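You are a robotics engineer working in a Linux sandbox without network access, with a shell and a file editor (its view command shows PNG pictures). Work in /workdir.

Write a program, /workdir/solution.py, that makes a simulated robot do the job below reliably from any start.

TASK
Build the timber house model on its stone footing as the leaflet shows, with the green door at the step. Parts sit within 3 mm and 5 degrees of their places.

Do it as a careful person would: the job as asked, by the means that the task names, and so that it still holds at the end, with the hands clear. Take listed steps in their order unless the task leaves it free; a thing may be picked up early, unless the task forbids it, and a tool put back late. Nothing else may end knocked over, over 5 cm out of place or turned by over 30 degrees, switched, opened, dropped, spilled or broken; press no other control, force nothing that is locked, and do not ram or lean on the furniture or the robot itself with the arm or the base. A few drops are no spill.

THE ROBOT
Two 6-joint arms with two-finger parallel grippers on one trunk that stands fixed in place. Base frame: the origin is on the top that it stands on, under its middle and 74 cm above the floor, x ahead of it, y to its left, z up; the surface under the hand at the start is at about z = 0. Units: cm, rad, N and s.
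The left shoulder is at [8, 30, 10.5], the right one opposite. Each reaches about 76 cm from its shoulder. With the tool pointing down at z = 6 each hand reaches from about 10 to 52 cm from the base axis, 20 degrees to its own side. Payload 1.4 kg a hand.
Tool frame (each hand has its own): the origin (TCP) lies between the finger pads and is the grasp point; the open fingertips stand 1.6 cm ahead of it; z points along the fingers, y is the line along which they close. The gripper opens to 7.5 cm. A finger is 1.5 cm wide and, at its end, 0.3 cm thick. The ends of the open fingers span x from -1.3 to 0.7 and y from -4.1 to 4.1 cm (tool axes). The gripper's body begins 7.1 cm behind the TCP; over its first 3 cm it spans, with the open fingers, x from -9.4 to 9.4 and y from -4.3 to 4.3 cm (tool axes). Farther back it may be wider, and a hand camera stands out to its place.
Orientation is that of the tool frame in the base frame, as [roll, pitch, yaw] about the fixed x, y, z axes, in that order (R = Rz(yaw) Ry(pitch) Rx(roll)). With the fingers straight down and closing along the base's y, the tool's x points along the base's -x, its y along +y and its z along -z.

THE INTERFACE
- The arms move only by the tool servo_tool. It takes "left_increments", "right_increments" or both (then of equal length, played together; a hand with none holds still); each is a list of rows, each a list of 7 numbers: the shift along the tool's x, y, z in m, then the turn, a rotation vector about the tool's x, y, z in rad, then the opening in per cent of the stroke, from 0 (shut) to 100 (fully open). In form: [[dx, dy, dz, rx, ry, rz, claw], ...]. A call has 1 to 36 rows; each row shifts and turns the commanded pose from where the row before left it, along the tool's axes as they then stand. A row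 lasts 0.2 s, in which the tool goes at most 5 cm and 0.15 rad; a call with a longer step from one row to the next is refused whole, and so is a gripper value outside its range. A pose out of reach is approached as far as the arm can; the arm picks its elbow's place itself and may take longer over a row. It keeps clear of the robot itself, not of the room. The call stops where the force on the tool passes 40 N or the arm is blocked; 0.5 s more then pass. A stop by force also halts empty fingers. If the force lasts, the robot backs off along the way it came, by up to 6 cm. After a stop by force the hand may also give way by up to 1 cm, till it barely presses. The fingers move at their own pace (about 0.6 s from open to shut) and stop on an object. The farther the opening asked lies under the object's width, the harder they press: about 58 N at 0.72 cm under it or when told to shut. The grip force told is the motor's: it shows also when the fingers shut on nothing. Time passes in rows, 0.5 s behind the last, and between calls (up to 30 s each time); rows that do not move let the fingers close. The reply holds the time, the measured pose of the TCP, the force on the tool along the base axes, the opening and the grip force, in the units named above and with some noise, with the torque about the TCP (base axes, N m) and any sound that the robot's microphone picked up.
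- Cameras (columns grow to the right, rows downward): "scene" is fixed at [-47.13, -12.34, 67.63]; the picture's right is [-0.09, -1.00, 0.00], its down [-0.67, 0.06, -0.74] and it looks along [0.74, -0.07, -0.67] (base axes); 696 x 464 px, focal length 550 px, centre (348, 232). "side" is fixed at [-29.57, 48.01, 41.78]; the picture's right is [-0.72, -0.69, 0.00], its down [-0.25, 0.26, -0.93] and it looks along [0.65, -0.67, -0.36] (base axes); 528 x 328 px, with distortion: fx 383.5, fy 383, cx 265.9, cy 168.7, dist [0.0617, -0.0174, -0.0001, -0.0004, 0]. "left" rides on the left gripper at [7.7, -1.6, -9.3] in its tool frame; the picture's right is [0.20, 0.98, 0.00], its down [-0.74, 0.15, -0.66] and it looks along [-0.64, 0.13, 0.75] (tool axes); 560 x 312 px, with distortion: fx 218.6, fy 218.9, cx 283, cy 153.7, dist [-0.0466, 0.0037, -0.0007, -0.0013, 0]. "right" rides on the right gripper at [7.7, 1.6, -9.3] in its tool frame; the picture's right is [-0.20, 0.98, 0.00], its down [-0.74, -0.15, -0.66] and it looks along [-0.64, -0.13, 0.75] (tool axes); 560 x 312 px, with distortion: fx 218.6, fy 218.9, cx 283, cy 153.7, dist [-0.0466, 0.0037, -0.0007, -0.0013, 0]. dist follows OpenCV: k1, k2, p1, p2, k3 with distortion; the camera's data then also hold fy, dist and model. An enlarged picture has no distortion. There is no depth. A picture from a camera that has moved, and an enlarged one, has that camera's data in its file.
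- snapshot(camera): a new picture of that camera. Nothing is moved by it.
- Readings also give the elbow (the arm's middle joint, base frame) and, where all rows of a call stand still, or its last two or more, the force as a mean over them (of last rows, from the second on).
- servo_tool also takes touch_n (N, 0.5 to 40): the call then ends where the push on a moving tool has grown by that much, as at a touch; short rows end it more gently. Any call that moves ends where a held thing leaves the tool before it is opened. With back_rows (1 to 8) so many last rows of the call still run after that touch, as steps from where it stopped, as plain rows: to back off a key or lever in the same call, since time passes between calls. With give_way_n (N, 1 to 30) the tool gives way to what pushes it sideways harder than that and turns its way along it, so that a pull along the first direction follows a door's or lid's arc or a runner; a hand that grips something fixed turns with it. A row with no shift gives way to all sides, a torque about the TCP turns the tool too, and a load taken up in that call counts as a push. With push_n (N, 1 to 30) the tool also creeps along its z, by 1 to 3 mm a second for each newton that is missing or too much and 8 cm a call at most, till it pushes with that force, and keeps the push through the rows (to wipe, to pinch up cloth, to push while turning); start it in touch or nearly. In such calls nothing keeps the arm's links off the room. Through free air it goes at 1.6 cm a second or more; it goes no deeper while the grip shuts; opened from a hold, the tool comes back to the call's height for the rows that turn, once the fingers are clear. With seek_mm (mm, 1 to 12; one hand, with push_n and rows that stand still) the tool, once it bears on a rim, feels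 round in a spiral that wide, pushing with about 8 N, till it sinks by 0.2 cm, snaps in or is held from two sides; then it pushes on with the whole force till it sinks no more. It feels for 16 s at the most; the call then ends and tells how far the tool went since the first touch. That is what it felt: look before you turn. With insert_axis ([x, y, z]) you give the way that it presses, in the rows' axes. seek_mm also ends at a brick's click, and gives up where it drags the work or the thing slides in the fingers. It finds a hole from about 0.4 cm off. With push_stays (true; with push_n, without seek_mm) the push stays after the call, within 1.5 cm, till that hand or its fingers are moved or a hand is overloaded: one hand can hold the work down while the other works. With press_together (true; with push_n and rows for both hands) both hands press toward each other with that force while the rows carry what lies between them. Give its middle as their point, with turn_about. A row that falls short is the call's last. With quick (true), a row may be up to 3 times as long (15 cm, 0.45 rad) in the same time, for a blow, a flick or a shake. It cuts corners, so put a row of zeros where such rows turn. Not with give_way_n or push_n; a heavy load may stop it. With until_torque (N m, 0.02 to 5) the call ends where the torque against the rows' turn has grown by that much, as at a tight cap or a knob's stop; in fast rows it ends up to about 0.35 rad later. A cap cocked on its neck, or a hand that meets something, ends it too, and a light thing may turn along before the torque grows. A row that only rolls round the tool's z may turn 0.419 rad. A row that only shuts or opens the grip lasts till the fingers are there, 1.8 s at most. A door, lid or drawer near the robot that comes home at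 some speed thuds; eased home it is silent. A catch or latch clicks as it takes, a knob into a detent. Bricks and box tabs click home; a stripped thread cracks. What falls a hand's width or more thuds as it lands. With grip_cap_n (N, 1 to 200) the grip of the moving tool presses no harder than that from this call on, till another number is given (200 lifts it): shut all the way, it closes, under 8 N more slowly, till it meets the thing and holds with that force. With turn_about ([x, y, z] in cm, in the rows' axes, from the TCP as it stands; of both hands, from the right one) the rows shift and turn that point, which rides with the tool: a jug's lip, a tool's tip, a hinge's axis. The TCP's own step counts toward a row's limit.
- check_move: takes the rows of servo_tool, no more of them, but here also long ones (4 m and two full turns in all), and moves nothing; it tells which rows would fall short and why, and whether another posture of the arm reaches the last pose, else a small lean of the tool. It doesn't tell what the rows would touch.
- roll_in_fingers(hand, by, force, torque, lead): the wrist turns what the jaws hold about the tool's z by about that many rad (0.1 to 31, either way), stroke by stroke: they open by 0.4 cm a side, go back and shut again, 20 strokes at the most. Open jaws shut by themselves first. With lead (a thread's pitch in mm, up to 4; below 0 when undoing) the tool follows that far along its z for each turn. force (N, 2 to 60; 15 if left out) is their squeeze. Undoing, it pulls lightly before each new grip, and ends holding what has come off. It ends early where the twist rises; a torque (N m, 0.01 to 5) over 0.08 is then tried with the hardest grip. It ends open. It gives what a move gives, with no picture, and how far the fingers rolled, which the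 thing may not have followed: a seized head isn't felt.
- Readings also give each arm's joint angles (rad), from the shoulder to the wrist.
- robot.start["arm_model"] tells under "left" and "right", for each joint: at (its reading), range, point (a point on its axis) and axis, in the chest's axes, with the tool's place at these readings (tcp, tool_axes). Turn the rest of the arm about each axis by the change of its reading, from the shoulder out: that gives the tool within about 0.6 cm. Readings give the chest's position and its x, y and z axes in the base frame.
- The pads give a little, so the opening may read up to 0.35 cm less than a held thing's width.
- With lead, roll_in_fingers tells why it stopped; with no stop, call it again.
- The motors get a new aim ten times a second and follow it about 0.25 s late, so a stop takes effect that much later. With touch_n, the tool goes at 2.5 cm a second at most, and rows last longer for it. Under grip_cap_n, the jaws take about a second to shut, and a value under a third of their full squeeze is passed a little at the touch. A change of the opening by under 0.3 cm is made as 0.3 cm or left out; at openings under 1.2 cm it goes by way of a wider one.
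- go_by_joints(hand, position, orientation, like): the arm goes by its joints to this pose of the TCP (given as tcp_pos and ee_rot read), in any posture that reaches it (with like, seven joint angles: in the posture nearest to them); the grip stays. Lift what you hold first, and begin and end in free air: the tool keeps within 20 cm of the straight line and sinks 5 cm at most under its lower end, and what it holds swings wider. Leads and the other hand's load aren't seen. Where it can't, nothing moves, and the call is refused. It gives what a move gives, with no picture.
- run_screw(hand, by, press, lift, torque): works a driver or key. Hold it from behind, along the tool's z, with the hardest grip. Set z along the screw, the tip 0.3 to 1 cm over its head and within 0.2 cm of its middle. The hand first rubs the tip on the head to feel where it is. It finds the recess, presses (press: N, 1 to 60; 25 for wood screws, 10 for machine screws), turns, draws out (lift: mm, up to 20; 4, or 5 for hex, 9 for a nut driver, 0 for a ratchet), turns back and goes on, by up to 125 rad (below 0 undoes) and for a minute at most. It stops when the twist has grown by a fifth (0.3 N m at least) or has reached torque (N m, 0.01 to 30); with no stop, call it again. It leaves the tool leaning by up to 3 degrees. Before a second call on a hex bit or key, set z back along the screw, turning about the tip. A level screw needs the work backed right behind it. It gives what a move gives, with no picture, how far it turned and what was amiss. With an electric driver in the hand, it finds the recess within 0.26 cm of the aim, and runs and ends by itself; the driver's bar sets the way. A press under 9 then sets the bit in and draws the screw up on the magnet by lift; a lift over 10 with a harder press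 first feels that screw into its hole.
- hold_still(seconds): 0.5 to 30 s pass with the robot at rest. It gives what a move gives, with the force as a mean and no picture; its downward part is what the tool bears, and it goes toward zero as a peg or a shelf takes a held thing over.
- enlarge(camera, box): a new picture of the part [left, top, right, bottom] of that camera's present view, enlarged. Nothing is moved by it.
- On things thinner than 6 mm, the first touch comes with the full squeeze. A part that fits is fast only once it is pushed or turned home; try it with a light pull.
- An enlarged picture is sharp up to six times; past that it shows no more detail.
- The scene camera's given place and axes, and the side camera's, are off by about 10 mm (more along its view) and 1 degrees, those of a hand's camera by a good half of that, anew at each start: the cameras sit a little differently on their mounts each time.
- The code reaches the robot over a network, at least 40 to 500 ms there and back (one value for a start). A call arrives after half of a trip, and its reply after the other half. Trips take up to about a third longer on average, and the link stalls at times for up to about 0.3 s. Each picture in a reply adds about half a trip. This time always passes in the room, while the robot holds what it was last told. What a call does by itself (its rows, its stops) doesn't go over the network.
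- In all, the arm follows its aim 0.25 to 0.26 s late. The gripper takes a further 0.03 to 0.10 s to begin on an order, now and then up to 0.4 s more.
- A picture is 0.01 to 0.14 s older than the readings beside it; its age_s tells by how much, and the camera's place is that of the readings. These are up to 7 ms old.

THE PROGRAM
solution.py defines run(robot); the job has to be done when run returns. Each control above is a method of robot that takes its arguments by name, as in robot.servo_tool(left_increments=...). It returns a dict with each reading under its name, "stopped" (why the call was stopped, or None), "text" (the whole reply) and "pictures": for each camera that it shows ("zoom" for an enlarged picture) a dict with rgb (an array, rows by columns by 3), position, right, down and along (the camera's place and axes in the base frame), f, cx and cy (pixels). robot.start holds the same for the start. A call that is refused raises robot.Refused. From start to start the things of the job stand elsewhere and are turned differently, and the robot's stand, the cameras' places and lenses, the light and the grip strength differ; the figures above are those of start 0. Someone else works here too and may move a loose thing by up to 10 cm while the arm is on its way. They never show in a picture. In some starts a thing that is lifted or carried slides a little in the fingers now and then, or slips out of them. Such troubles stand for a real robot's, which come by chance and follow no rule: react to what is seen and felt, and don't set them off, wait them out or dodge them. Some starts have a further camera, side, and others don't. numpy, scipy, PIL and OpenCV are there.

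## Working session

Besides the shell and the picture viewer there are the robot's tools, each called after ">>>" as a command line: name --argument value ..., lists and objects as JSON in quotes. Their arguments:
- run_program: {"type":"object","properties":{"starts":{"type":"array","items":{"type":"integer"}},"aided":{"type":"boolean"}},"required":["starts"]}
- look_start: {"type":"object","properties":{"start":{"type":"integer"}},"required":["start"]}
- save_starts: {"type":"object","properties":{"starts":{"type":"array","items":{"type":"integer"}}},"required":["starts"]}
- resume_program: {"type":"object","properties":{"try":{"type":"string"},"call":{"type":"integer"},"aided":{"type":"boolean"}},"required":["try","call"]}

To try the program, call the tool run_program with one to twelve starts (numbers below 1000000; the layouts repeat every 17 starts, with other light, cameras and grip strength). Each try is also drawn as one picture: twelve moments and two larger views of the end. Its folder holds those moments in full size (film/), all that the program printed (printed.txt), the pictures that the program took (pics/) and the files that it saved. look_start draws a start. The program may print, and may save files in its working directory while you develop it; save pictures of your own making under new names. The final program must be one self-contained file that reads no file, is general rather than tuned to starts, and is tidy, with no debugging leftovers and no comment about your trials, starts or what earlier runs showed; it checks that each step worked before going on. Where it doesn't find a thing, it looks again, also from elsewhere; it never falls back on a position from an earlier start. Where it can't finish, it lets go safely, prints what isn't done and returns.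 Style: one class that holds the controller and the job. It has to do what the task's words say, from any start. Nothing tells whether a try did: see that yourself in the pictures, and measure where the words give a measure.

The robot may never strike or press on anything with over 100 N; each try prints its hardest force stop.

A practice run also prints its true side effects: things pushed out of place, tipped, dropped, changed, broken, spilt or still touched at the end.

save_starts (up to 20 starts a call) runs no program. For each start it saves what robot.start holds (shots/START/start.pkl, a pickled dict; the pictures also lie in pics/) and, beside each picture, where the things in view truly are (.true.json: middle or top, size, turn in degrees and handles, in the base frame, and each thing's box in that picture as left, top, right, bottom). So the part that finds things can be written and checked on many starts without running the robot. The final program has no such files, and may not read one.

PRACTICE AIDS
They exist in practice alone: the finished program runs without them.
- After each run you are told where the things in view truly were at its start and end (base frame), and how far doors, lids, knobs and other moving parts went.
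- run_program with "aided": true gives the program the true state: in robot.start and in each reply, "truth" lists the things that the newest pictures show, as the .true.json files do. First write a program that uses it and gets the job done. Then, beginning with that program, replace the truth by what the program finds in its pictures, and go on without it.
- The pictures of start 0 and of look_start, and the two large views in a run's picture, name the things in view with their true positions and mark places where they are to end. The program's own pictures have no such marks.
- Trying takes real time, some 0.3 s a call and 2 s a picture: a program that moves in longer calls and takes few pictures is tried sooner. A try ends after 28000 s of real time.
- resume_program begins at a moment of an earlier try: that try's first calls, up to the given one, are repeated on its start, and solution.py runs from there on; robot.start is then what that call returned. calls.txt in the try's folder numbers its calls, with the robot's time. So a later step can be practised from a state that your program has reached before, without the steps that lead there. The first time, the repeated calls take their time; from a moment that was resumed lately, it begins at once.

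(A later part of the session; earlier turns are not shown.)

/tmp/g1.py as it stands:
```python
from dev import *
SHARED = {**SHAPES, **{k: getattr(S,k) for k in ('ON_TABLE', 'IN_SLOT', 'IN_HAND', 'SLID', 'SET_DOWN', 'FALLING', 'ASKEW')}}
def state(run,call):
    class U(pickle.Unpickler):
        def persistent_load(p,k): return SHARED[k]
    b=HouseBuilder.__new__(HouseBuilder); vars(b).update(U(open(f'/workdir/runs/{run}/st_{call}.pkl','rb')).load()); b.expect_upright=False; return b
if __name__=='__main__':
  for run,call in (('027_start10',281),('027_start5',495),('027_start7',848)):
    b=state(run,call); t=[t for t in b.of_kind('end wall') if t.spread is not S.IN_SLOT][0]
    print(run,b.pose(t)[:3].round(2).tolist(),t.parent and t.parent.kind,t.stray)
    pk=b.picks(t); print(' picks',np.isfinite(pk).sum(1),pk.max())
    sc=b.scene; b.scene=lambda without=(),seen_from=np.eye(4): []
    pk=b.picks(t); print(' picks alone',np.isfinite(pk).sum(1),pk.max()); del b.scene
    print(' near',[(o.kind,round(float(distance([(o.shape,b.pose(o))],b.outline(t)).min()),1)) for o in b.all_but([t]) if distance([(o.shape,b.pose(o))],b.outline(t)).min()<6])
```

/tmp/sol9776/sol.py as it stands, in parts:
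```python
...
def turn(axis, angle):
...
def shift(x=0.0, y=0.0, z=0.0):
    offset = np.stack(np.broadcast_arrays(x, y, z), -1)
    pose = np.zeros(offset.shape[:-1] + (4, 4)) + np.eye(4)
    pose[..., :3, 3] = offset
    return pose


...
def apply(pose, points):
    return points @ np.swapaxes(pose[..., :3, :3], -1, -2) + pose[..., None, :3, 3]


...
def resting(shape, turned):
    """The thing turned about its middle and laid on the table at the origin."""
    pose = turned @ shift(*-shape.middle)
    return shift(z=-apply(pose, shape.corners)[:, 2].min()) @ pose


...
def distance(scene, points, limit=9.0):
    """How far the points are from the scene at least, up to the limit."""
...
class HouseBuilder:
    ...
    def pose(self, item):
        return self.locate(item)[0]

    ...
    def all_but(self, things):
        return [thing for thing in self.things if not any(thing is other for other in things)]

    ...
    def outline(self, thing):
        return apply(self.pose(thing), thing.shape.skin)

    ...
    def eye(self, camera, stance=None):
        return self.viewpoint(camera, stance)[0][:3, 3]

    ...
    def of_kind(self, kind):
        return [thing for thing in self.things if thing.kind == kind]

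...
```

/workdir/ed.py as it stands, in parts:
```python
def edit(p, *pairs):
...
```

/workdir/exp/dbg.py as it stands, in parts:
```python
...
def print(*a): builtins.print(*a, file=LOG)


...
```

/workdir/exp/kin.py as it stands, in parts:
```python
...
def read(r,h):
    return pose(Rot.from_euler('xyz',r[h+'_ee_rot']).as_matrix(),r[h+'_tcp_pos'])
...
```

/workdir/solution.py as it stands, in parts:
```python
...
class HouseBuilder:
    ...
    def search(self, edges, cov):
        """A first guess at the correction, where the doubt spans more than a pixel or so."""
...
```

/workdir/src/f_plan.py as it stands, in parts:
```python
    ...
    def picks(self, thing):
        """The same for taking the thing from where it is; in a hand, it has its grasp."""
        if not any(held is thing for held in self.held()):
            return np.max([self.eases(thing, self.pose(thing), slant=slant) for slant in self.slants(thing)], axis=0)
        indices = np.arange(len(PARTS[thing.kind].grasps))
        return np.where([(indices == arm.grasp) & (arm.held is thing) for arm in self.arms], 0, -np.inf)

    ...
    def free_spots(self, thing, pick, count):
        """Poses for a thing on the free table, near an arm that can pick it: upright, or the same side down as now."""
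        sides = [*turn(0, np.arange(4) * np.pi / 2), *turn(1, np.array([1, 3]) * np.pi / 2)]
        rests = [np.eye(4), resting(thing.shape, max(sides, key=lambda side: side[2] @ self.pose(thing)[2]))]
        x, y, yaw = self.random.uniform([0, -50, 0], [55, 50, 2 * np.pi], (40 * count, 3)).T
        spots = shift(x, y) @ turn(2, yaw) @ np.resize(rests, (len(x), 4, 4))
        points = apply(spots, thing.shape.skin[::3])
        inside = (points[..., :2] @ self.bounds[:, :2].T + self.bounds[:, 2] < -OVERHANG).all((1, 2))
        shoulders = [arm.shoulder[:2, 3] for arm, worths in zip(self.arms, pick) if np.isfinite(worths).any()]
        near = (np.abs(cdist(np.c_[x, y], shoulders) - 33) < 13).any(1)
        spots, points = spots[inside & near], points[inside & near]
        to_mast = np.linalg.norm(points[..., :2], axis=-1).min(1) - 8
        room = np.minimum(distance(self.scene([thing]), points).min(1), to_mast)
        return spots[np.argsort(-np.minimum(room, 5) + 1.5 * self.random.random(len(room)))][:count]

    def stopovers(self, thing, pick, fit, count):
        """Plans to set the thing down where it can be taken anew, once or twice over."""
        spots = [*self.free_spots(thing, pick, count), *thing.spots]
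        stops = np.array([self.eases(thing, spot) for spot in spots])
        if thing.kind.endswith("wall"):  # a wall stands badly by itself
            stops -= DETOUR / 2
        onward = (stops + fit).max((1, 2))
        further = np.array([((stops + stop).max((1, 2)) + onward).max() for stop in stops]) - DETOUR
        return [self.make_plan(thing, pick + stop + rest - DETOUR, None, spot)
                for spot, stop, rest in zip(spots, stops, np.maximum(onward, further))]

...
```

```bash
cd /workdir && python3 - <<'E'
import re
for run in ['030_start4','030_start6','030_start9','030_start11','030_start12','030_start14','030_start16']:
    t=open('runs/%s/log.txt'%run).read()
    for ev in t.split('#########')[1:]:
        if 'FAIL' in ev:
            print('=====',run,ev.split('\n')[0], re.findall(r'=== call (\d+)',ev))
E
```

```text
===== 030_start4  end wall 14 ['418', '419', '420']
===== 030_start4  plate 13 ['638', '656', '666', '718', '747', '786']
===== 030_start6  plate 11 ['296', '371', '372']
===== 030_start6  ridge beam 14 ['492', '517', '518']
===== 030_start6  chimney 7 ['730', '751', '800']
===== 030_start9  ridge beam 16 ['108', '124', '132', '163']
===== 030_start9  gable 8 ['628', '646', '654', '703']
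===== 030_start11  plate 21 ['588', '611', '619', '676']
===== 030_start11  end wall 12 ['719', '737', '745', '788']
===== 030_start12  window wall 16 ['112', '128', '136', '165']
===== 030_start12  plate 20 ['424', '447', '448']
===== 030_start12  gable 15 ['554', '572', '580', '613']
===== 030_start14  gable 20 ['558', '628', '629']
===== 030_start14  door wall 19 ['630', '647', '657', '700', '721']
===== 030_start16  window wall 19 ['352', '372', '380', '411']
===== 030_start16  plate 20 ['608', '716', '724', '767']
```

```bash
cd /workdir && cat > /tmp/g2.py <<'E'
import sys; sys.path.insert(0,'/tmp')
from g1 import *
cases=(('030_start4',419,'end wall'),('030_start6',371,'plate'),('030_start6',517,'ridge beam'),('030_start9',163,'ridge beam'),('030_start11',676,'plate'),('030_start12',165,'window wall'),('030_start12',447,'plate'),('030_start12',613,'gable'),('030_start14',628,'gable'),('030_start16',411,'window wall'))
for run,call,kind in cases:
    b=state(run,call); print('==',run,kind)
    for t in b.of_kind(kind):
        pk=b.picks(t)
        print('  ',b.pose(t)[:3,3].round(1),b.pose(t)[2,:3].round(2),t.parent and t.parent.kind,t.stray,' picks',np.isfinite(pk).sum(1),round(pk.max(),1),end='')
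        sc=b.scene; b.scene=lambda without=(),seen_from=np.eye(4): []
        pk=b.picks(t); print(' alone',np.isfinite(pk).sum(1),round(pk.max(),1),end=''); del b.scene
        print(' near',[(o.kind,round(float(distance([(o.shape,b.pose(o))],b.outline(t)).min()),1)) for o in b.all_but([t]) if distance([(o.shape,b.pose(o))],b.outline(t)).min()<5])
E
./py /tmp/g2.py
```

```text
== 030_start4 end wall
   [37.4 35.6  0.6] [-0. -0.  1.] rack False  picks [0 0] -inf alone [289   0] 4.0 near [('roof', 0.1), ('rack', -0.0)]
   [37.5 46.7  0.6] [-0. -0.  1.] rack False  picks [152   0] 3.9 alone [271   0] 3.9 near [('rack', -0.0), ('window wall', 4.9)]
== 030_start6 plate
   [ 13.9 -10.9  -0. ] [0. 0. 1.] None False  picks [0 0] -inf alone [22 66] 4.1 near [('roof', 0.5), ('plate', 3.6)]
   [ 24.1 -10.6   0. ] [ 0. -0.  1.] None False  picks [0 0] -inf alone [36 52] 4.0 near [('roof', 0.6), ('plate', 3.6), ('ridge beam', 1.7)]
== 030_start6 ridge beam
   [27.8 -9.2 -0. ] [-0. -0.  1.] None False  picks [0 0] -inf alone [34 65] 4.0 near [('roof', 0.2), ('plate', 2.5), ('gable', 3.8), ('gable', 4.2)]
== 030_start9 ridge beam
   [35.9  0.2  1.1] [-0.1   0.9   0.43] None True  picks [0 0] -inf alone [ 0 17] 2.4 near [('footing', 0.1), ('plate', 2.6), ('gable', 0.5), ('gable', 3.4)]
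== 030_start11 plate
   [ 20.9 -24.7   0.5] [-0. -0.  1.] None False  picks [0 7] 2.3 alone [16 62] 4.1 near [('roof', 0.3), ('plate', 3.2)]
   [17.6 -7.9  0. ] [-0.  0.  1.] None False  picks [ 7 20] 3.9 alone [40 43] 4.0 near [('roof', -0.3), ('plate', 3.2)]
== 030_start12 window wall
   [45.1 28.8  0.2] [-0.01 -0.93  0.36] None True  picks [0 0] -inf alone [0 5] -0.6 near [('footing', 0.5), ('leaflet', 0.8), ('rack', 1.1), ('end wall', 2.7)]
== 030_start12 plate
   [21.5 -1.3  0. ] [ 0. -0.  1.] None False  picks [0 0] -inf alone [43 85] 4.0 near [('roof', 0.8), ('plate', 4.8)]
   [11.4 -3.3  0. ] [-0.  0.  1.] None False  picks [41 40] 4.0 alone [44 43] 4.0 near [('plate', 4.4), ('chimney', 4.2)]
== 030_start12 gable
   [44.4  2.2  1.2] [-0.99 -0.   -0.17] None False  picks [0 0] -inf alone [ 8 11] 2.2 near [('footing', 1.1), ('leaflet', 0.9)]
   [41.4 -8.6 -0. ] [-0.  0.  1.] None False  picks [7 7] 3.7 alone [17 24] 3.7 near [('leaflet', 4.2)]
== 030_start14 gable
   [ 41.5 -23.1  -0. ] [-0.  0.  1.] None False  picks [0 0] -inf alone [ 0 29] 3.8 near [('footing', 3.0), ('roof', 0.6), ('leaflet', 3.8)]
   [ 47.2 -29.5  -0. ] [0. 0. 1.] None False  picks [0 0] -inf alone [ 0 27] 3.8 near [('roof', -0.0), ('leaflet', 3.8)]
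== 030_start16 window wall
   [43.3 30.2  0.1] [-0.    0.91  0.41] None True  picks [0 0] -inf alone [28 60] 1.2 near [('footing', 0.5), ('leaflet', 0.8), ('rack', 0.8)]
```

```bash
cd /workdir && cp -r src /tmp/src_v6 && python3 - <<'E'
from ed import edit
edit('src/f_plan.py','''        """Poses for a thing on the free table, near an arm that can pick it: upright, or the same side down as now."""
        sides = [*turn(0, np.arange(4) * np.pi / 2), *turn(1, np.array([1, 3]) * np.pi / 2)]
        rests = [np.eye(4), resting(thing.shape, max(sides, key=lambda side: side[2] @ self.pose(thing)[2]))]
        x, y, yaw = self.random.uniform([0, -50, 0], [55, 50, 2 * np.pi], (40 * count, 3)).T
        spots = shift(x, y) @ turn(2, yaw) @ np.resize(rests, (len(x), 4, 4))
        points = apply(spots, thing.shape.skin[::3])
''','''        """Poses for a thing on the free table, near an arm that can pick it: upright, or lying flat as it does now."""
        shape = thing.shape
        sides = [*turn(0, np.arange(4) * np.pi / 2), *turn(1, np.array([1, 3]) * np.pi / 2)]
        lying = resting(shape, max(sides, key=lambda side: side[2] @ self.pose(thing)[2]))
        rests = [np.eye(4), lying] if apply(lying, shape.corners)[:, 2].max() < 2.5 else [np.eye(4)]
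        x, y, yaw = self.random.uniform([0, -50, 0], [55, 50, 2 * np.pi], (60 * count, 3)).T
        spots = shift(x, y) @ turn(2, yaw) @ np.resize(rests, (len(x), 4, 4))
        grid = [np.linspace(low, high, 2 + int((high - low) / 3)) for low, high in zip(shape.low, shape.high)]
        points = apply(spots, np.array(list(itertools.product(*grid))))
''')
edit('src/f_plan.py','''        return spots[np.argsort(-np.minimum(room, 5) + 1.5 * self.random.random(len(room)))][:count]
''','''        best = np.argsort(-np.minimum(room, 5) + 1.5 * self.random.random(len(room)))[:count]
        return spots[best[room[best] > 2]]
''')
edit('src/f_plan.py','''        spots = [*self.free_spots(thing, pick, count), *thing.spots]
''','''        spots = [*self.free_spots(thing, pick, count), *thing.spots]
        if not spots:
            return []
''')
E
cat > /tmp/g3.py <<'E'
import sys; sys.path.insert(0,'/tmp')
from g1 import *
import re
for run in ('029_start68','029_start70','029_start77','029_start83','030_start14'):
    calls=re.findall(r'=== call (\d+)',open(f'/workdir/runs/{run}/log.txt').read())
    b=state(run,int(calls[0]))
    out=[]
    for k in ('post','window wall','plate','gable','ridge beam','roof','chimney'):
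        t=b.of_kind(k)[0]; t0=time.time(); pk=b.picks(t)
        out.append('%s %d/%d %.1fs'%(k,len(b.free_spots(t,pk,30)),len(b.free_spots(t,pk,100)),time.time()-t0))
    print(run,out)
E
./py /tmp/g3.py
```

```text
029_start68 ['post 30/100 0.5s', 'window wall 30/100 0.7s', 'plate 30/100 0.3s', 'gable 30/100 0.2s', 'ridge beam 30/100 0.3s', 'roof 30/100 0.6s', 'chimney 30/100 0.2s']
029_start70 ['post 30/100 0.2s', 'window wall 30/100 0.2s', 'plate 30/100 0.3s', 'gable 30/100 0.3s', 'ridge beam 30/100 0.6s', 'roof 30/100 0.8s', 'chimney 30/100 0.3s']
029_start77 ['post 30/100 0.4s', 'window wall 30/100 0.2s', 'plate 30/100 0.4s', 'gable 30/100 0.3s', 'ridge beam 30/100 0.5s', 'roof 30/100 1.0s', 'chimney 30/100 0.3s']
029_start83 ['post 30/100 0.5s', 'window wall 30/100 0.3s', 'plate 30/100 0.5s', 'gable 30/100 0.2s', 'ridge beam 30/100 0.8s', 'roof 30/100 1.3s', 'chimney 30/100 0.3s']
030_start14 ['post 30/100 0.5s', 'window wall 30/100 0.9s', 'plate 30/100 0.3s', 'gable 30/100 0.2s', 'ridge beam 30/100 0.2s', 'roof 30/100 0.6s', 'chimney 30/100 0.2s']Traceback (most recent call last):
  File "<stdin>", line 2, in <module>
  File "/workdir/ed.py", line 3, in edit
    for a,b in pairs:
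        ^^^
ValueError: too many values to unpack (expected 2)
```

```bash
cd /workdir && cat ed.py && python3 - <<'E'
from ed import edit
edit('src/f_plan.py',('''        """Poses for a thing on the free table, near an arm that can pick it: upright, or the same side down as now."""
        sides = [*turn(0, np.arange(4) * np.pi / 2), *turn(1, np.array([1, 3]) * np.pi / 2)]
        rests = [np.eye(4), resting(thing.shape, max(sides, key=lambda side: side[2] @ self.pose(thing)[2]))]
        x, y, yaw = self.random.uniform([0, -50, 0], [55, 50, 2 * np.pi], (40 * count, 3)).T
        spots = shift(x, y) @ turn(2, yaw) @ np.resize(rests, (len(x), 4, 4))
        points = apply(spots, thing.shape.skin[::3])
''','''        """Poses for a thing on the free table, near an arm that can pick it: upright, or lying flat as it does now."""
        shape = thing.shape
        sides = [*turn(0, np.arange(4) * np.pi / 2), *turn(1, np.array([1, 3]) * np.pi / 2)]
        lying = resting(shape, max(sides, key=lambda side: side[2] @ self.pose(thing)[2]))
        rests = [np.eye(4), lying] if apply(lying, shape.corners)[:, 2].max() < 2.5 else [np.eye(4)]
        x, y, yaw = self.random.uniform([0, -50, 0], [55, 50, 2 * np.pi], (60 * count, 3)).T
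        spots = shift(x, y) @ turn(2, yaw) @ np.resize(rests, (len(x), 4, 4))
        grid = [np.linspace(low, high, 2 + int((high - low) / 3)) for low, high in zip(shape.low, shape.high)]
        points = apply(spots, np.array(list(itertools.product(*grid))))
'''),('''        return spots[np.argsort(-np.minimum(room, 5) + 1.5 * self.random.random(len(room)))][:count]
''','''        best = np.argsort(-np.minimum(room, 5) + 1.5 * self.random.random(len(room)))[:count]
        return spots[best[room[best] > 2]]
'''),('''        spots = [*self.free_spots(thing, pick, count), *thing.spots]
''','''        spots = [*self.free_spots(thing, pick, count), *thing.spots]
        if not spots:
            return []
'''))
E
./py /tmp/g3.py
```

```text
def edit(p, *pairs):
    s=open(p).read()
    for a,b in pairs:
        if isinstance(a,tuple):
            i=s.index(a[0]); j=s.index(a[1],i) if a[1] else len(s); s=s[:i]+b+s[j:]
        else:
            assert s.count(a)==1,(p,a,s.count(a)); s=s.replace(a,b)
    open(p,'w').write(s)
029_start68 ['post 30/100 0.6s', 'window wall 30/100 1.1s', 'plate 4/20 0.4s', 'gable 10/39 0.3s', 'ridge beam 17/62 0.6s', 'roof 0/0 1.8s', 'chimney 30/100 0.3s']
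029_start70 ['post 30/100 0.3s', 'window wall 30/100 0.3s', 'plate 30/100 0.4s', 'gable 30/100 0.4s', 'ridge beam 30/100 0.7s', 'roof 0/0 1.5s', 'chimney 30/100 0.4s']
029_start77 ['post 30/100 0.3s', 'window wall 30/100 0.4s', 'plate 29/95 0.5s', 'gable 30/100 0.5s', 'ridge beam 30/100 0.8s', 'roof 7/34 1.5s', 'chimney 30/100 0.4s']
029_start83 ['post 30/100 0.5s', 'window wall 30/100 0.3s', 'plate 30/100 0.5s', 'gable 30/100 0.2s', 'ridge beam 30/100 0.9s', 'roof 2/7 2.1s', 'chimney 30/100 0.4s']
030_start14 ['post 30/100 0.6s', 'window wall 30/100 1.3s', 'plate 27/78 0.4s', 'gable 10/41 0.3s', 'ridge beam 18/74 0.5s', 'roof 0/0 1.7s', 'chimney 30/100 0.2s']
```

```bash
cd /workdir && cat > /tmp/g3.py <<'E'
import sys; sys.path.insert(0,'/tmp')
from g1 import *
import re
for run in ('029_start68','029_start70','029_start77','029_start83'):
    log=open(f'/workdir/runs/{run}/log.txt').read(); out=[]
    for k in ('plate','gable','ridge beam','roof'):
        c=re.search(r'=== call (\d+)[^\n]*\nPLAN \d+ '+k+' pick',log)
        if not c: continue
        b=state(run,int(c[1])); t=b.of_kind(k)[0]; t0=time.time(); pk=b.picks(t)
        out.append('%s %d/%d %.1fs'%(k,len(b.free_spots(t,pk,30)),len(b.free_spots(t,pk,100)),time.time()-t0))
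    print(run,out)
E
./py /tmp/g3.py; ./mk; tail -5 solution.py | cut -c1-150
```

```text
029_start68 ['plate 9/22 0.4s', 'gable 30/100 0.3s', 'ridge beam 30/100 0.5s', 'roof 30/92 1.3s']
029_start70 ['plate 30/100 0.4s', 'gable 30/100 0.5s', 'ridge beam 30/100 0.8s', 'roof 30/100 1.4s']
029_start77 ['plate 30/100 0.5s', 'gable 30/100 0.4s', 'ridge beam 30/100 0.5s', 'roof 30/100 1.2s']
029_start83 ['plate 30/100 0.4s', 'gable 30/100 0.2s', 'ridge beam 30/100 0.7s', 'roof 30/100 1.9s']
    try:
        b.work()
    except Exception:
        print(traceback.format_exc()); builtins.print(traceback.format_exc()[-150:])
    builtins.print(open('log.txt').read().strip().split('\n')[-1][:150], 'END troubles', getattr(b, 'total', 0), 'call', b.robot.calls, 'clock %.0f cp
```

>>> run_program --starts '[85,86,88,91,93,95,98,99,100,101,104,113]'

```text
start 85: the program ran to its end; ended at 1657 s after 1108 calls; force stops 0; side effects: none; picture: runs/031_start85/film.png
truly, at the start (base frame, cm): stone footing middle [26.8, -14.1, 1.3], turned -40.0 degrees; corner post middle [10.8, -15.2, 4.9], turned -28.0 degrees; corner post middle [-7.4, -19.5, 1.0], turned -59.0 degrees; corner post middle [7.3, -8.6, 4.9], turned -19.0 degrees; corner post middle [-8.7, -7.5, 4.9], turned 81.0 degrees; window wall middle [10.4, 6.6, 3.9], turned 48.0 degrees; end wall middle [14.5, 3.0, 3.9], turned 48.0 degrees; end wall middle [6.3, 10.3, 3.9], turned 48.0 degrees; door wall middle [2.2, 13.9, 3.9], turned 48.0 degrees; wall plate middle [28.9, -37.5, 0.5], turned -29.0 degrees; wall plate middle [21.3, -38.1, 0.5], turned -46.0 degrees; gable middle [43.3, -21.4, 2.3], turned -50.0 degrees; gable middle [48.3, -27.3, 2.3], turned -39.0 degrees; ridge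 beam middle [40.3, -34.9, 2.6], turned -48.0 degrees; roof middle [67.1, -28.9, 3.2], turned -39.0 degrees; chimney middle [44.1, -47.4, 1.5], turned -79.0 degrees
truly, at the end (base frame, cm): stone footing middle [26.8, -14.1, 1.3], turned -40.0 degrees; corner post middle [34.0, -14.9, 5.7], turned 140.0 degrees; corner post middle [28.8, -21.0, 5.7], turned 50.0 degrees; corner post middle [24.8, -7.1, 5.7], turned -130.0 degrees; corner post middle [19.6, -13.3, 5.7], turned -40.0 degrees; window wall middle [29.4, -11.0, 5.3], turned 140.0 degrees; end wall middle [22.2, -10.2, 5.3], turned 50.0 degrees; end wall middle [31.3, -18.0, 5.3], turned -130.0 degrees; door wall middle [24.2, -17.2, 5.3], turned -40.0 degrees; wall plate middle [29.3, -11.0, 9.1], turned 140.0 degrees; wall plate middle [24.2, -17.1, 9.1], turned 140.0 degrees; gable middle [22.2, -10.2, 11.9], turned -40.0 degrees; gable middle [31.3, -17.9, 11.9], turned -40.0 degrees; ridge beam middle [26.8, -14.0, 15.0], turned -40.0 degrees; roof middle [26.7, -14.0, 13.0], turned -40.0 degrees; chimney middle [26.8, -14.1, 17.7], turned -40.0 degrees
The house is built. END troubles 3 call 1108 clock 1657 cpu 947

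start 86: the program ran to its end; ended at 1301 s after 988 calls; force stops 0; side effects: none; picture: runs/031_start86/film.png
truly, at the start (base frame, cm): stone footing middle [39.0, 16.9, 1.3], turned -84.0 degrees; corner post middle [19.9, 22.0, 4.9], turned -87.0 degrees; corner post middle [16.4, 36.2, 4.9], turned -14.0 degrees; corner post middle [23.6, 40.5, 4.9], turned -120.0 degrees; corner post middle [28.9, 56.3, 4.9], turned 4.0 degrees; window wall middle [35.9, 37.7, 3.9], turned -25.0 degrees; end wall middle [33.6, 32.7, 3.9], turned -25.0 degrees; end wall middle [38.2, 42.7, 3.9], turned -25.0 degrees; door wall middle [40.6, 47.7, 3.9], turned -25.0 degrees; wall plate middle [13.9, 3.0, 0.5], turned -104.0 degrees; wall plate middle [21.9, -12.1, 0.5], turned -90.0 degrees; gable middle [37.8, 0.1, 2.3], turned -90.0 degrees; gable middle [37.3, -6.6, 2.3], turned -115.0 degrees; ridge beam middle [29.5, -8.0, 2.6], turned -90.0 degrees; roof middle [44.4, -20.6, 3.2], turned -88.0 degrees; chimney middle [26.6, -24.2, 1.5], turned -78.0 degrees
truly, at the end (base frame, cm): stone footing middle [39.0, 16.9, 1.3], turned -84.0 degrees; corner post middle [43.7, 11.3, 5.7], turned 96.0 degrees; corner post middle [35.7, 10.5, 5.7], turned 6.0 degrees; corner post middle [42.4, 23.3, 5.7], turned -174.0 degrees; corner post middle [34.5, 22.5, 5.7], turned -84.0 degrees; window wall middle [43.0, 17.4, 5.3], turned -84.0 degrees; end wall middle [38.5, 22.9, 5.3], turned 6.0 degrees; end wall middle [39.6, 10.9, 5.3], turned 6.0 degrees; door wall middle [35.1, 16.5, 5.3], turned -84.0 degrees; wall plate middle [43.0, 17.3, 9.1], turned 96.0 degrees; wall plate middle [35.1, 16.4, 9.1], turned -84.0 degrees; gable middle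 [38.5, 22.9, 11.9], turned -84.0 degrees; gable middle [39.7, 11.0, 11.9], turned -84.0 degrees; ridge beam middle [39.1, 17.0, 15.0], turned -84.0 degrees; roof middle [39.1, 17.0, 13.0], turned -84.0 degrees; chimney middle [39.1, 17.0, 17.7], turned 6.0 degrees
The house is built. END troubles 4 call 988 clock 1301 cpu 332

start 88: the program ran to its end; ended at 1321 s after 1012 calls; force stops 0; side effects: none; picture: runs/031_start88/film.png
truly, at the start (base frame, cm): stone footing middle [35.0, 16.6, 1.3], turned -105.0 degrees; corner post middle [21.8, 31.1, 4.9], turned -75.0 degrees; corner post middle [25.2, 37.7, 4.9], turned -28.0 degrees; corner post middle [19.0, 46.4, 4.9], turned -94.0 degrees; corner post middle [21.9, 50.6, 4.9], turned -1.0 degrees; window wall middle [34.6, 38.4, 3.9], turned -7.0 degrees; end wall middle [33.9, 32.9, 3.9], turned -7.0 degrees; end wall middle [35.2, 43.9, 3.9], turned -7.0 degrees; door wall middle [35.8, 49.3, 3.9], turned -7.0 degrees; wall plate middle [9.1, 5.7, 0.5], turned -85.0 degrees; wall plate middle [16.8, -3.2, 0.5], turned -92.0 degrees; gable middle [39.4, -2.2, 2.3], turned -83.0 degrees; gable middle [41.4, -8.7, 2.3], turned -99.0 degrees; ridge beam middle [28.6, -7.8, 2.6], turned -94.0 degrees; roof middle [41.6, -24.7, 3.2], turned -112.0 degrees; chimney middle [23.7, -13.4, 1.5], turned -56.0 degrees
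truly, at the end (base frame, cm): stone footing middle [35.0, 16.6, 1.3], turned -105.0 degrees; corner post middle [29.6, 11.9, 5.7], turned -15.0 degrees; corner post middle [32.7, 23.4, 5.7], turned -105.0 degrees; corner post middle [40.4, 21.4, 5.7], turned 166.0 degrees; corner post middle [37.3, 9.8, 5.7], turned 75.0 degrees; window wall middle [38.9, 15.5, 5.3], turned -105.0 degrees; end wall middle [36.6, 22.4, 5.3], turned -15.0 degrees; end wall middle [33.5, 10.9, 5.3], turned -15.0 degrees; door wall middle [31.2, 17.7, 5.3], turned -105.0 degrees; wall plate middle [31.2, 17.7, 9.1], turned -105.0 degrees; wall plate middle [38.9, 15.6, 9.1], turned 75.0 degrees; gable middle [36.5, 22.5, 11.9], turned -105.0 degrees; gable middle [33.5, 10.9, 11.9], turned -105.0 degrees; ridge beam middle [35.0, 16.7, 15.0], turned -105.0 degrees; roof middle [35.0, 16.7, 13.0], turned -105.0 degrees; chimney middle [35.1, 16.8, 17.7], turned 75.0 degrees
The house is built. END troubles 1 call 1012 clock 1321 cpu 335

start 91: the program ran to its end; ended at 1363 s after 980 calls; force stops 0; side effects: none; picture: runs/031_start91/film.png
truly, at the start (base frame, cm): stone footing middle [38.3, 15.4, 1.3], turned -111.0 degrees; corner post middle [17.1, 23.7, 4.9], turned -99.0 degrees; corner post middle [24.3, 38.1, 4.9], turned 26.0 degrees; corner post middle [31.1, 43.1, 4.9], turned -125.0 degrees; corner post middle [31.8, 55.0, 4.9], turned 25.0 degrees; window wall middle [42.7, 37.1, 3.9], turned 14.0 degrees; end wall middle [44.0, 31.7, 3.9], turned 14.0 degrees; end wall middle [41.4, 42.4, 3.9], turned 14.0 degrees; door wall middle [40.1, 47.8, 3.9], turned 14.0 degrees; wall plate middle [15.4, -9.9, 0.5], turned -68.0 degrees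; wall plate middle [25.1, -10.1, 0.5], turned -95.0 degrees; gable middle [38.6, -0.4, 2.3], turned -94.0 degrees; gable middle [39.4, -7.4, 2.3], turned -83.0 degrees; ridge beam middle [28.9, -8.5, 2.6], turned -90.0 degrees; roof middle [42.6, -22.2, 3.2], turned -112.0 degrees; chimney middle [29.1, -26.9, 1.5], turned -125.0 degrees
truly, at the end (base frame, cm): stone footing middle [38.3, 15.4, 1.3], turned -111.0 degrees; corner post middle [32.3, 11.3, 5.7], turned -22.0 degrees; corner post middle [39.8, 8.3, 5.7], turned 68.0 degrees; corner post middle [44.2, 19.5, 5.7], turned 158.0 degrees; corner post middle [36.8, 22.4, 5.7], turned -111.0 degrees; window wall middle [42.0, 14.0, 5.3], turned -112.0 degrees; end wall middle [36.1, 9.7, 5.3], turned -22.0 degrees; end wall middle [40.5, 21.0, 5.3], turned -22.0 degrees; door wall middle [34.6, 16.9, 5.3], turned -111.0 degrees; wall plate middle [42.0, 13.9, 9.1], turned 69.0 degrees; wall plate middle [34.6, 16.9, 9.1], turned -112.0 degrees; gable middle [40.4, 21.0, 11.9], turned -111.0 degrees; gable middle [36.0, 9.8, 11.9], turned -112.0 degrees; ridge beam middle [38.2, 15.4, 15.0], turned -111.0 degrees; roof middle [38.2, 15.4, 13.0], turned -111.0 degrees; chimney middle [38.3, 15.4, 17.7], turned -111.0 degrees
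The house is built. END troubles 0 call 980 clock 1363 cpu 334

start 93: the program ran to its end; ended at 1689 s after 1020 calls; force stops 0; side effects: none; picture: runs/031_start93/film.png
truly, at the start (base frame, cm): stone footing middle [37.2, 15.1, 1.3], turned -85.0 degrees; corner post middle [34.5, 34.0, 4.9], turned -72.0 degrees; corner post middle [20.2, 27.1, 4.9], turned 6.0 degrees; corner post middle [20.3, 35.4, 4.9], turned -111.0 degrees; corner post middle [14.6, 39.4, 4.9], turned 16.0 degrees; window wall middle [44.0, 38.6, 3.9], turned 4.0 degrees; end wall middle [44.4, 33.2, 3.9], turned 4.0 degrees; end wall middle [43.6, 44.1, 3.9], turned 4.0 degrees; door wall middle [43.2, 49.6, 3.9], turned 4.0 degrees; wall plate middle [19.1, -0.8, 0.5], turned -81.0 degrees; wall plate middle [24.5, -6.6, 0.5], turned -95.0 degrees; gable middle [40.1, 0.6, 2.3], turned -96.0 degrees; gable middle [38.8, -8.1, 2.3], turned -56.0 degrees; ridge beam middle [29.6, -8.6, 2.6], turned -100.0 degrees; roof middle [41.6, -22.6, 3.2], turned -88.0 degrees; chimney middle [22.4, -22.0, 1.5], turned -110.0 degrees
truly, at the end (base frame, cm): stone footing middle [37.2, 15.1, 1.3], turned -85.0 degrees; corner post middle [32.7, 20.8, 5.7], turned -84.0 degrees; corner post middle [41.7, 9.5, 5.7], turned 96.0 degrees; corner post middle [40.7, 21.4, 5.7], turned -175.0 degrees; corner post middle [33.7, 8.8, 5.7], turned 4.0 degrees; window wall middle [41.2, 15.4, 5.3], turned -85.0 degrees; end wall middle [36.7, 21.1, 5.3], turned 4.0 degrees; end wall middle [37.7, 9.1, 5.3], turned 5.0 degrees; door wall middle [33.3, 14.8, 5.3], turned -85.0 degrees; wall plate middle [41.2, 15.5, 9.1], turned 95.0 degrees; wall plate middle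 [33.2, 14.8, 9.1], turned -86.0 degrees; gable middle [36.7, 21.1, 11.9], turned -85.0 degrees; gable middle [37.7, 9.2, 11.9], turned -85.0 degrees; ridge beam middle [37.2, 15.2, 15.0], turned -85.0 degrees; roof middle [37.2, 15.2, 13.0], turned -85.0 degrees; chimney middle [37.2, 15.2, 17.7], turned -85.0 degrees
The house is built. END troubles 3 call 1020 clock 1689 cpu 352

start 95: the program ran to its end; ended at 1004 s after 666 calls; force stops 0; side effects: none; picture: runs/031_start95/film.png
truly, at the start (base frame, cm): stone footing middle [36.2, 15.8, 1.3], turned -56.0 degrees; corner post middle [29.0, 33.2, 4.9], turned -80.0 degrees; corner post middle [23.0, 34.8, 4.9], turned -15.0 degrees; corner post middle [28.6, 41.6, 4.9], turned -60.0 degrees; corner post middle [13.0, 47.0, 4.9], turned -27.0 degrees; window wall middle [37.3, 42.2, 3.9], turned 2.0 degrees; end wall middle [37.5, 36.7, 3.9], turned 2.0 degrees; end wall middle [37.2, 47.7, 3.9], turned 2.0 degrees; door wall middle [37.0, 53.2, 3.9], turned 2.0 degrees; wall plate middle [15.0, -0.6, 0.5], turned -104.0 degrees; wall plate middle [22.4, -6.7, 0.5], turned -101.0 degrees; gable middle [37.9, -2.3, 2.3], turned -90.0 degrees; gable middle [37.7, -8.6, 2.3], turned -90.0 degrees; ridge beam middle [28.7, -9.2, 2.6], turned -85.0 degrees; roof middle [46.9, -23.2, 3.2], turned -66.0 degrees; chimney middle [18.0, -22.6, 1.5], turned -118.0 degrees
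truly, at the end (base frame, cm): stone footing middle [36.2, 15.8, 1.3], turned -56.0 degrees; corner post middle [29.5, 18.5, 5.7], turned -56.0 degrees; corner post middle [36.2, 23.0, 5.7], turned -147.0 degrees; corner post middle [36.2, 8.6, 5.7], turned 34.0 degrees; corner post middle [42.8, 13.0, 5.7], turned 123.0 degrees; window wall middle [39.5, 18.0, 5.3], turned -56.0 degrees; end wall middle [32.9, 20.8, 5.3], turned 34.0 degrees; end wall middle [39.5, 10.8, 5.3], turned 34.0 degrees; door wall middle [32.9, 13.5, 5.3], turned -57.0 degrees; wall plate middle [7.7, 0.9, 0.5], turned -104.0 degrees; wall plate middle [39.6, 18.0, 9.1], turned -57.0 degrees; gable middle [37.9, -2.3, 2.3], turned -90.0 degrees; gable middle [37.7, -8.6, 2.3], turned -90.0 degrees; ridge beam middle [28.7, -9.2, 2.6], turned -85.0 degrees; roof middle [46.9, -23.2, 3.2], turned -66.0 degrees; chimney middle [18.0, -22.6, 1.5], turned -118.0 degrees
Not in place: plate, gable, gable, ridge beam, roof, chimney END troubles 13 call 666 clock 1004 cpu 255

start 98: the program ran to its end; ended at 1486 s after 1015 calls; force stops 0; side effects: none; picture: runs/031_start98/film.png
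truly, at the start (base frame, cm): stone footing middle [37.9, 17.7, 1.3], turned -98.0 degrees; corner post middle [23.1, 25.1, 4.9], turned -96.0 degrees; corner post middle [20.8, 31.6, 4.9], turned -15.0 degrees; corner post middle [27.4, 46.5, 4.9], turned -97.0 degrees; corner post middle [20.8, 38.2, 4.9], turned -10.0 degrees; window wall middle [39.1, 42.2, 3.9], turned -2.0 degrees; end wall middle [38.9, 36.7, 3.9], turned -2.0 degrees; end wall middle [39.3, 47.7, 3.9], turned -2.0 degrees; door wall middle [39.5, 53.2, 3.9], turned -2.0 degrees; wall plate middle [18.3, -13.1, 0.5], turned -89.0 degrees; wall plate middle [26.3, -6.4, 0.5], turned -82.0 degrees; gable middle [40.9, -0.2, 2.3], turned -84.0 degrees; gable middle [39.0, -6.0, 2.3], turned -105.0 degrees; ridge beam middle [30.7, -4.7, 2.6], turned -90.0 degrees; roof middle [45.7, -20.5, 3.2], turned -87.0 degrees; chimney middle [32.7, -25.9, 1.5], turned -124.0 degrees
truly, at the end (base frame, cm): stone footing middle [37.9, 17.7, 1.3], turned -98.0 degrees; corner post middle [41.1, 11.1, 5.7], turned 82.0 degrees; corner post middle [33.1, 12.3, 5.7], turned -8.0 degrees; corner post middle [42.7, 23.0, 5.7], turned 173.0 degrees; corner post middle [34.8, 24.2, 5.7], turned -98.0 degrees; window wall middle [41.9, 17.1, 5.3], turned 82.0 degrees; end wall middle [38.7, 23.6, 5.3], turned -8.0 degrees; end wall middle [37.1, 11.8, 5.3], turned -8.0 degrees; door wall middle [34.0, 18.3, 5.3], turned -98.0 degrees; wall plate middle [41.9, 17.0, 9.1], turned -98.0 degrees; wall plate middle [34.0, 18.3, 9.1], turned -98.0 degrees; gable middle [38.8, 23.6, 11.9], turned -98.0 degrees; gable middle [37.1, 11.8, 11.9], turned -98.0 degrees; ridge beam middle [38.0, 17.7, 15.0], turned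 -98.0 degrees; roof middle [38.0, 17.8, 13.0], turned -98.0 degrees; chimney middle [37.9, 17.6, 17.7], turned -98.0 degrees
The house is built. END troubles 1 call 1015 clock 1486 cpu 340

start 99: the program ran to its end; ended at 1396 s after 972 calls; force stops 0; side effects: none; picture: runs/031_start99/film.png
truly, at the start (base frame, cm): stone footing middle [30.2, -13.0, 1.3], turned -36.0 degrees; corner post middle [12.1, -19.0, 4.9], turned -56.0 degrees; corner post middle [2.4, -9.2, 4.9], turned 13.0 degrees; corner post middle [1.1, -17.6, 4.9], turned -6.0 degrees; corner post middle [-2.0, -12.1, 4.9], turned 65.0 degrees; window wall middle [11.9, 4.6, 3.9], turned 38.0 degrees; end wall middle [15.4, 0.3, 3.9], turned 38.0 degrees; end wall middle [8.5, 8.9, 3.9], turned 38.0 degrees; door wall middle [5.1, 13.2, 3.9], turned 38.0 degrees; wall plate middle [26.5, -46.3, 0.5], turned -10.0 degrees; wall plate middle [29.3, -34.2, 0.5], turned -34.0 degrees; gable middle [42.9, -22.4, 2.3], turned -58.0 degrees; gable middle [48.7, -28.7, 2.3], turned -48.0 degrees; ridge beam middle [42.9, -36.8, 2.6], turned -45.0 degrees; roof middle [66.8, -29.8, 3.2], turned -49.0 degrees; chimney middle [56.5, -46.3, 1.5], turned -81.0 degrees
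truly, at the end (base frame, cm): stone footing middle [30.2, -13.0, 1.3], turned -36.0 degrees; corner post middle [23.0, -12.8, 5.7], turned -36.0 degrees; corner post middle [37.4, -13.3, 5.7], turned 144.0 degrees; corner post middle [27.7, -6.2, 5.7], turned -126.0 degrees; corner post middle [32.7, -19.8, 5.7], turned 54.0 degrees; window wall middle [32.7, -9.8, 5.3], turned 144.0 degrees; end wall middle [25.4, -9.5, 5.3], turned 54.0 degrees; end wall middle [35.1, -16.6, 5.3], turned 54.0 degrees; door wall middle [27.9, -16.3, 5.3], turned -36.0 degrees; wall plate middle [32.6, -9.8, 9.1], turned 144.0 degrees; gable middle [25.4, -9.5, 11.9], turned -36.0 degrees; gable middle [35.1, -16.6, 11.9], turned -36.0 degrees; ridge beam middle [30.2, -13.0, 15.0], turned -36.0 degrees; roof middle [30.2, -13.0, 13.0], turned -36.0 degrees; chimney middle [30.3, -13.0, 17.7], turned -36.0 degrees; wall holder middle [10.3, 6.6, 1.1], turned -52.0 degrees
The house is built. END troubles 1 call 972 clock 1396 cpu 391

start 100: the program ran to its end; ended at 1527 s after 1005 calls; force stops 0; side effects: none; picture: runs/031_start100/film.png
truly, at the start (base frame, cm): stone footing middle [40.3, -2.6, 1.3], turned -90.0 degrees; corner post middle [21.6, 13.8, 4.9], turned -104.0 degrees; corner post middle [22.9, 18.8, 4.9], turned 31.0 degrees; corner post middle [13.1, 18.6, 4.9], turned -112.0 degrees; corner post middle [18.9, 32.2, 4.9], turned 7.0 degrees; window wall middle [40.9, 20.2, 3.9], turned -13.0 degrees; end wall middle [39.7, 14.9, 3.9], turned -13.0 degrees; end wall middle [42.2, 25.6, 3.9], turned -13.0 degrees; door wall middle [43.5, 30.9, 3.9], turned -13.0 degrees; wall plate middle [20.0, -18.7, 0.5], turned -97.0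 degrees; wall plate middle [24.7, -28.0, 0.5], turned -90.0 degrees; gable middle [39.3, -21.8, 2.3], turned -81.0 degrees; gable middle [39.1, -28.2, 2.3], turned -94.0 degrees; ridge beam middle [30.0, -26.1, 2.6], turned -88.0 degrees; roof middle [45.1, -41.4, 3.2], turned -78.0 degrees; chimney middle [30.9, -38.2, 1.5], turned -111.0 degrees
truly, at the end (base frame, cm): stone footing middle [40.3, -2.6, 1.3], turned -90.0 degrees; corner post middle [44.2, 3.4, 5.7], turned -180.0 degrees; corner post middle [44.3, -8.6, 5.7], turned 90.0 degrees; corner post middle [36.2, 3.4, 5.7], turned -90.0 degrees; corner post middle [36.3, -8.6, 5.7], turned 1.0 degrees; window wall middle [44.3, -2.6, 5.3], turned -90.0 degrees; end wall middle [40.3, -8.6, 5.3], turned 1.0 degrees; end wall middle [40.3, 3.4, 5.3], turned 1.0 degrees; door wall middle [36.2, -2.6, 5.3], turned -90.0 degrees; wall plate middle [44.3, -2.5, 9.1], turned 90.0 degrees; wall plate middle [36.3, -2.6, 9.1], turned -90.0 degrees; gable middle [40.3, -8.6, 11.9], turned -90.0 degrees; gable middle [40.2, 3.5, 11.9], turned -90.0 degrees; ridge beam middle [40.3, -2.5, 15.0], turned -90.0 degrees; roof middle [40.3, -2.5, 13.0], turned 91.0 degrees; chimney middle [40.3, -2.5, 17.7], turned -180.0 degrees
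The house is built. END troubles 3 call 1005 clock 1527 cpu 362

start 101: the program ran to its end; ended at 1292 s after 933 calls; force stops 0; side effects: none; picture: runs/031_start101/film.png
truly, at the start (base frame, cm): stone footing middle [36.0, 14.1, 1.3], turned -83.0 degrees; corner post middle [29.5, 30.2, 4.9], turned -60.0 degrees; corner post middle [24.2, 30.7, 4.9], turned 15.0 degrees; corner post middle [19.2, 40.4, 4.9], turned -62.0 degrees; corner post middle [18.5, 53.1, 4.9], turned 9.0 degrees; window wall middle [41.1, 39.9, 3.9], turned 9.0 degrees; end wall middle [42.0, 34.4, 3.9], turned 9.0 degrees; end wall middle [40.3, 45.3, 3.9], turned 9.0 degrees; door wall middle [39.5, 50.7, 3.9], turned 9.0 degrees; wall plate middle [15.0, -7.0, 0.5], turned -72.0 degrees; wall plate middle [23.8, -7.1, 0.5], turned -88.0 degrees; gable middle [41.0, -1.9, 2.3], turned -91.0 degrees; gable middle [38.0, -8.0, 2.3], turned -79.0 degrees; ridge beam middle [28.9, -6.3, 2.6], turned -88.0 degrees; roof middle [43.2, -22.6, 3.2], turned -76.0 degrees; chimney middle [23.9, -18.5, 1.5], turned -113.0 degrees
truly, at the end (base frame, cm): stone footing middle [36.0, 14.1, 1.3], turned -83.0 degrees; corner post middle [39.3, 20.5, 5.7], turned -173.0 degrees; corner post middle [40.7, 8.6, 5.7], turned 97.0 degrees; corner post middle [32.8, 7.8, 5.7], turned 7.0 degrees; corner post middle [31.4, 19.7, 5.7], turned -83.0 degrees; window wall middle [40.0, 14.6, 5.3], turned -83.0 degrees; end wall middle [35.4, 20.1, 5.3], turned 6.0 degrees; end wall middle [36.8, 8.2, 5.3], turned 6.0 degrees; door wall middle [32.1, 13.7, 5.3], turned -83.0 degrees; wall plate middle [40.1, 14.6, 9.1], turned -84.0 degrees; wall plate middle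 [32.1, 13.7, 9.1], turned -84.0 degrees; gable middle [35.4, 20.1, 11.9], turned -84.0 degrees; gable middle [36.8, 8.2, 11.9], turned -84.0 degrees; ridge beam middle [36.1, 14.1, 15.0], turned -84.0 degrees; roof middle [36.1, 14.1, 13.0], turned -84.0 degrees; chimney middle [36.1, 14.0, 17.7], turned 7.0 degrees
The house is built. END troubles 0 call 933 clock 1292 cpu 333

start 104: the program ran to its end; ended at 1258 s after 989 calls; force stops 0; side effects: none; picture: runs/031_start104/film.png
truly, at the start (base frame, cm): stone footing middle [33.0, 16.0, 1.3], turned -82.0 degrees; corner post middle [22.2, 29.7, 4.9], turned -108.0 degrees; corner post middle [16.7, 28.9, 4.9], turned 38.0 degrees; corner post middle [17.4, 39.3, 4.9], turned -73.0 degrees; corner post middle [20.2, 48.8, 4.9], turned -23.0 degrees; window wall middle [39.9, 42.8, 3.9], turned 6.0 degrees; end wall middle [40.6, 37.3, 3.9], turned 6.0 degrees; end wall middle [39.3, 48.3, 3.9], turned 6.0 degrees; door wall middle [38.7, 53.7, 3.9], turned 6.0 degrees; wall plate middle [12.5, 5.4, 0.5], turned -95.0 degrees; wall plate middle [19.2, -2.4, 0.5], turned -88.0 degrees; gable middle [40.8, -0.4, 2.3], turned -87.0 degrees; gable middle [41.4, -6.6, 2.3], turned -89.0 degrees; ridge beam middle [31.5, -12.8, 2.6], turned -77.0 degrees; roof middle [49.6, -20.4, 3.2], turned -123.0 degrees; chimney middle [35.1, -26.0, 1.5], turned -111.0 degrees
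truly, at the end (base frame, cm): stone footing middle [33.0, 16.0, 1.3], turned -82.0 degrees; corner post middle [28.2, 21.4, 5.7], turned -82.0 degrees; corner post middle [29.9, 9.5, 5.7], turned 9.0 degrees; corner post middle [37.8, 10.6, 5.7], turned 96.0 degrees; corner post middle [36.2, 22.5, 5.7], turned -172.0 degrees; window wall middle [37.0, 16.5, 5.3], turned -82.0 degrees; end wall middle [32.2, 22.0, 5.3], turned 8.0 degrees; end wall middle [33.8, 10.1, 5.3], turned 8.0 degrees; door wall middle [29.1, 15.5, 5.3], turned -82.0 degrees; wall plate middle [37.0, 16.5, 9.1], turned 98.0 degrees; wall plate middle [29.1, 15.5, 9.1], turned -82.0 degrees; gable middle [32.2, 22.0, 11.9], turned -82.0 degrees; gable middle [33.8, 10.0, 11.9], turned -82.0 degrees; roof middle [33.0, 16.1, 13.0], turned -82.0 degrees; chimney middle [33.1, 16.1, 17.7], turned -83.0 degrees; wall holder middle [39.6, 45.5, 1.1], turned -84.0 degrees
The house is built. END troubles 1 call 989 clock 1258 cpu 345

start 113: the program ran to its end; ended at 1895 s after 1067 calls; force stops 0; side effects: none; picture: runs/031_start113/film.png
truly, at the start (base frame, cm): stone footing middle [39.2, 13.1, 1.3], turned -100.0 degrees; corner post middle [19.1, 17.6, 4.9], turned -65.0 degrees; corner post middle [21.0, 26.0, 4.9], turned -19.0 degrees; corner post middle [25.7, 30.3, 4.9], turned -64.0 degrees; corner post middle [12.8, 35.6, 4.9], turned 0.0 degrees; window wall middle [38.3, 38.4, 3.9], turned -8.0 degrees; end wall middle [37.5, 32.9, 3.9], turned -8.0 degrees; end wall middle [39.1, 43.8, 3.9], turned -8.0 degrees; door wall middle [39.9, 49.3, 3.9], turned -8.0 degrees; wall plate middle [17.6, -8.0, 0.5], turned -97.0 degrees; wall plate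 middle [24.7, -13.7, 0.5], turned -90.0 degrees; gable middle [38.9, -1.2, 2.3], turned -91.0 degrees; gable middle [37.5, -6.3, 2.3], turned -105.0 degrees; ridge beam middle [28.8, -12.7, 2.6], turned -89.0 degrees; roof middle [48.5, -24.0, 3.2], turned -80.0 degrees; chimney middle [36.2, -27.2, 1.5], turned -60.0 degrees
truly, at the end (base frame, cm): stone footing middle [39.2, 13.1, 1.3], turned -100.0 degrees; corner post middle [36.3, 19.8, 5.7], turned -100.0 degrees; corner post middle [42.0, 6.5, 5.7], turned 80.0 degrees; corner post middle [44.2, 18.3, 5.7], turned 169.0 degrees; corner post middle [34.1, 7.9, 5.7], turned -10.0 degrees; window wall middle [43.1, 12.4, 5.3], turned -100.0 degrees; end wall middle [40.3, 19.1, 5.3], turned -10.0 degrees; end wall middle [38.2, 7.2, 5.3], turned -10.0 degrees; door wall middle [35.2, 13.9, 5.3], turned -100.0 degrees; wall plate middle [43.1, 12.4, 9.1], turned 80.0 degrees; wall plate middle [35.2, 13.8, 9.1], turned -101.0 degrees; gable middle [40.3, 19.1, 11.9], turned -101.0 degrees; gable middle [38.1, 7.2, 11.9], turned -100.0 degrees; ridge beam middle [39.2, 13.2, 15.0], turned -101.0 degrees; roof middle [39.2, 13.1, 13.0], turned 79.0 degrees; chimney middle [39.1, 13.2, 17.7], turned 79.0 degrees
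The house is built. END troubles 2 call 1067 clock 1895 cpu 430
```

```bash
cd /workdir; for r in runs/031_*; do echo "== $r"; grep -hE 'TROUBLE|SOUND|STOPPED' $r/log.txt | cut -c1-110 | uniq -c; done
```

```text
== runs/031_start100
      2 TROUBLE the post does not go in
      1 TROUBLE the door wall does not go in
== runs/031_start101
== runs/031_start104
      1 TROUBLE the ridge beam is not where it was
== runs/031_start113
      1 TROUBLE the post does not go in
      1 TROUBLE the roof is not gripped
== runs/031_start85
      2 TROUBLE the right arm has no free way
      1 TROUBLE the left arm has no free way
== runs/031_start86
      1 TROUBLE the door wall is not where it was
      1 TROUBLE the roof is not where it was
      2 TROUBLE the chimney does not go in
== runs/031_start88
      1    STOPPED stopped in row 7 (left hand): the held thing left the tool; the commanded pose is now the measured 
      1    SOUND ['heard: thud']
      1 TROUBLE the left arm was stopped: stopped in row 7 (left hand): the held thing left the tool; the commanded po
== runs/031_start91
== runs/031_start93
      1 TROUBLE the gable is not where it was
      1 TROUBLE the gable has slid in the fingers
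      1 TROUBLE the chimney does not go in
== runs/031_start95
      1 TROUBLE the plate is not gripped
     12 TROUBLE no grasp brings the plate to its place
== runs/031_start98
      1 TROUBLE the chimney does not go in
== runs/031_start99
      1 TROUBLE the chimney is not gripped
```

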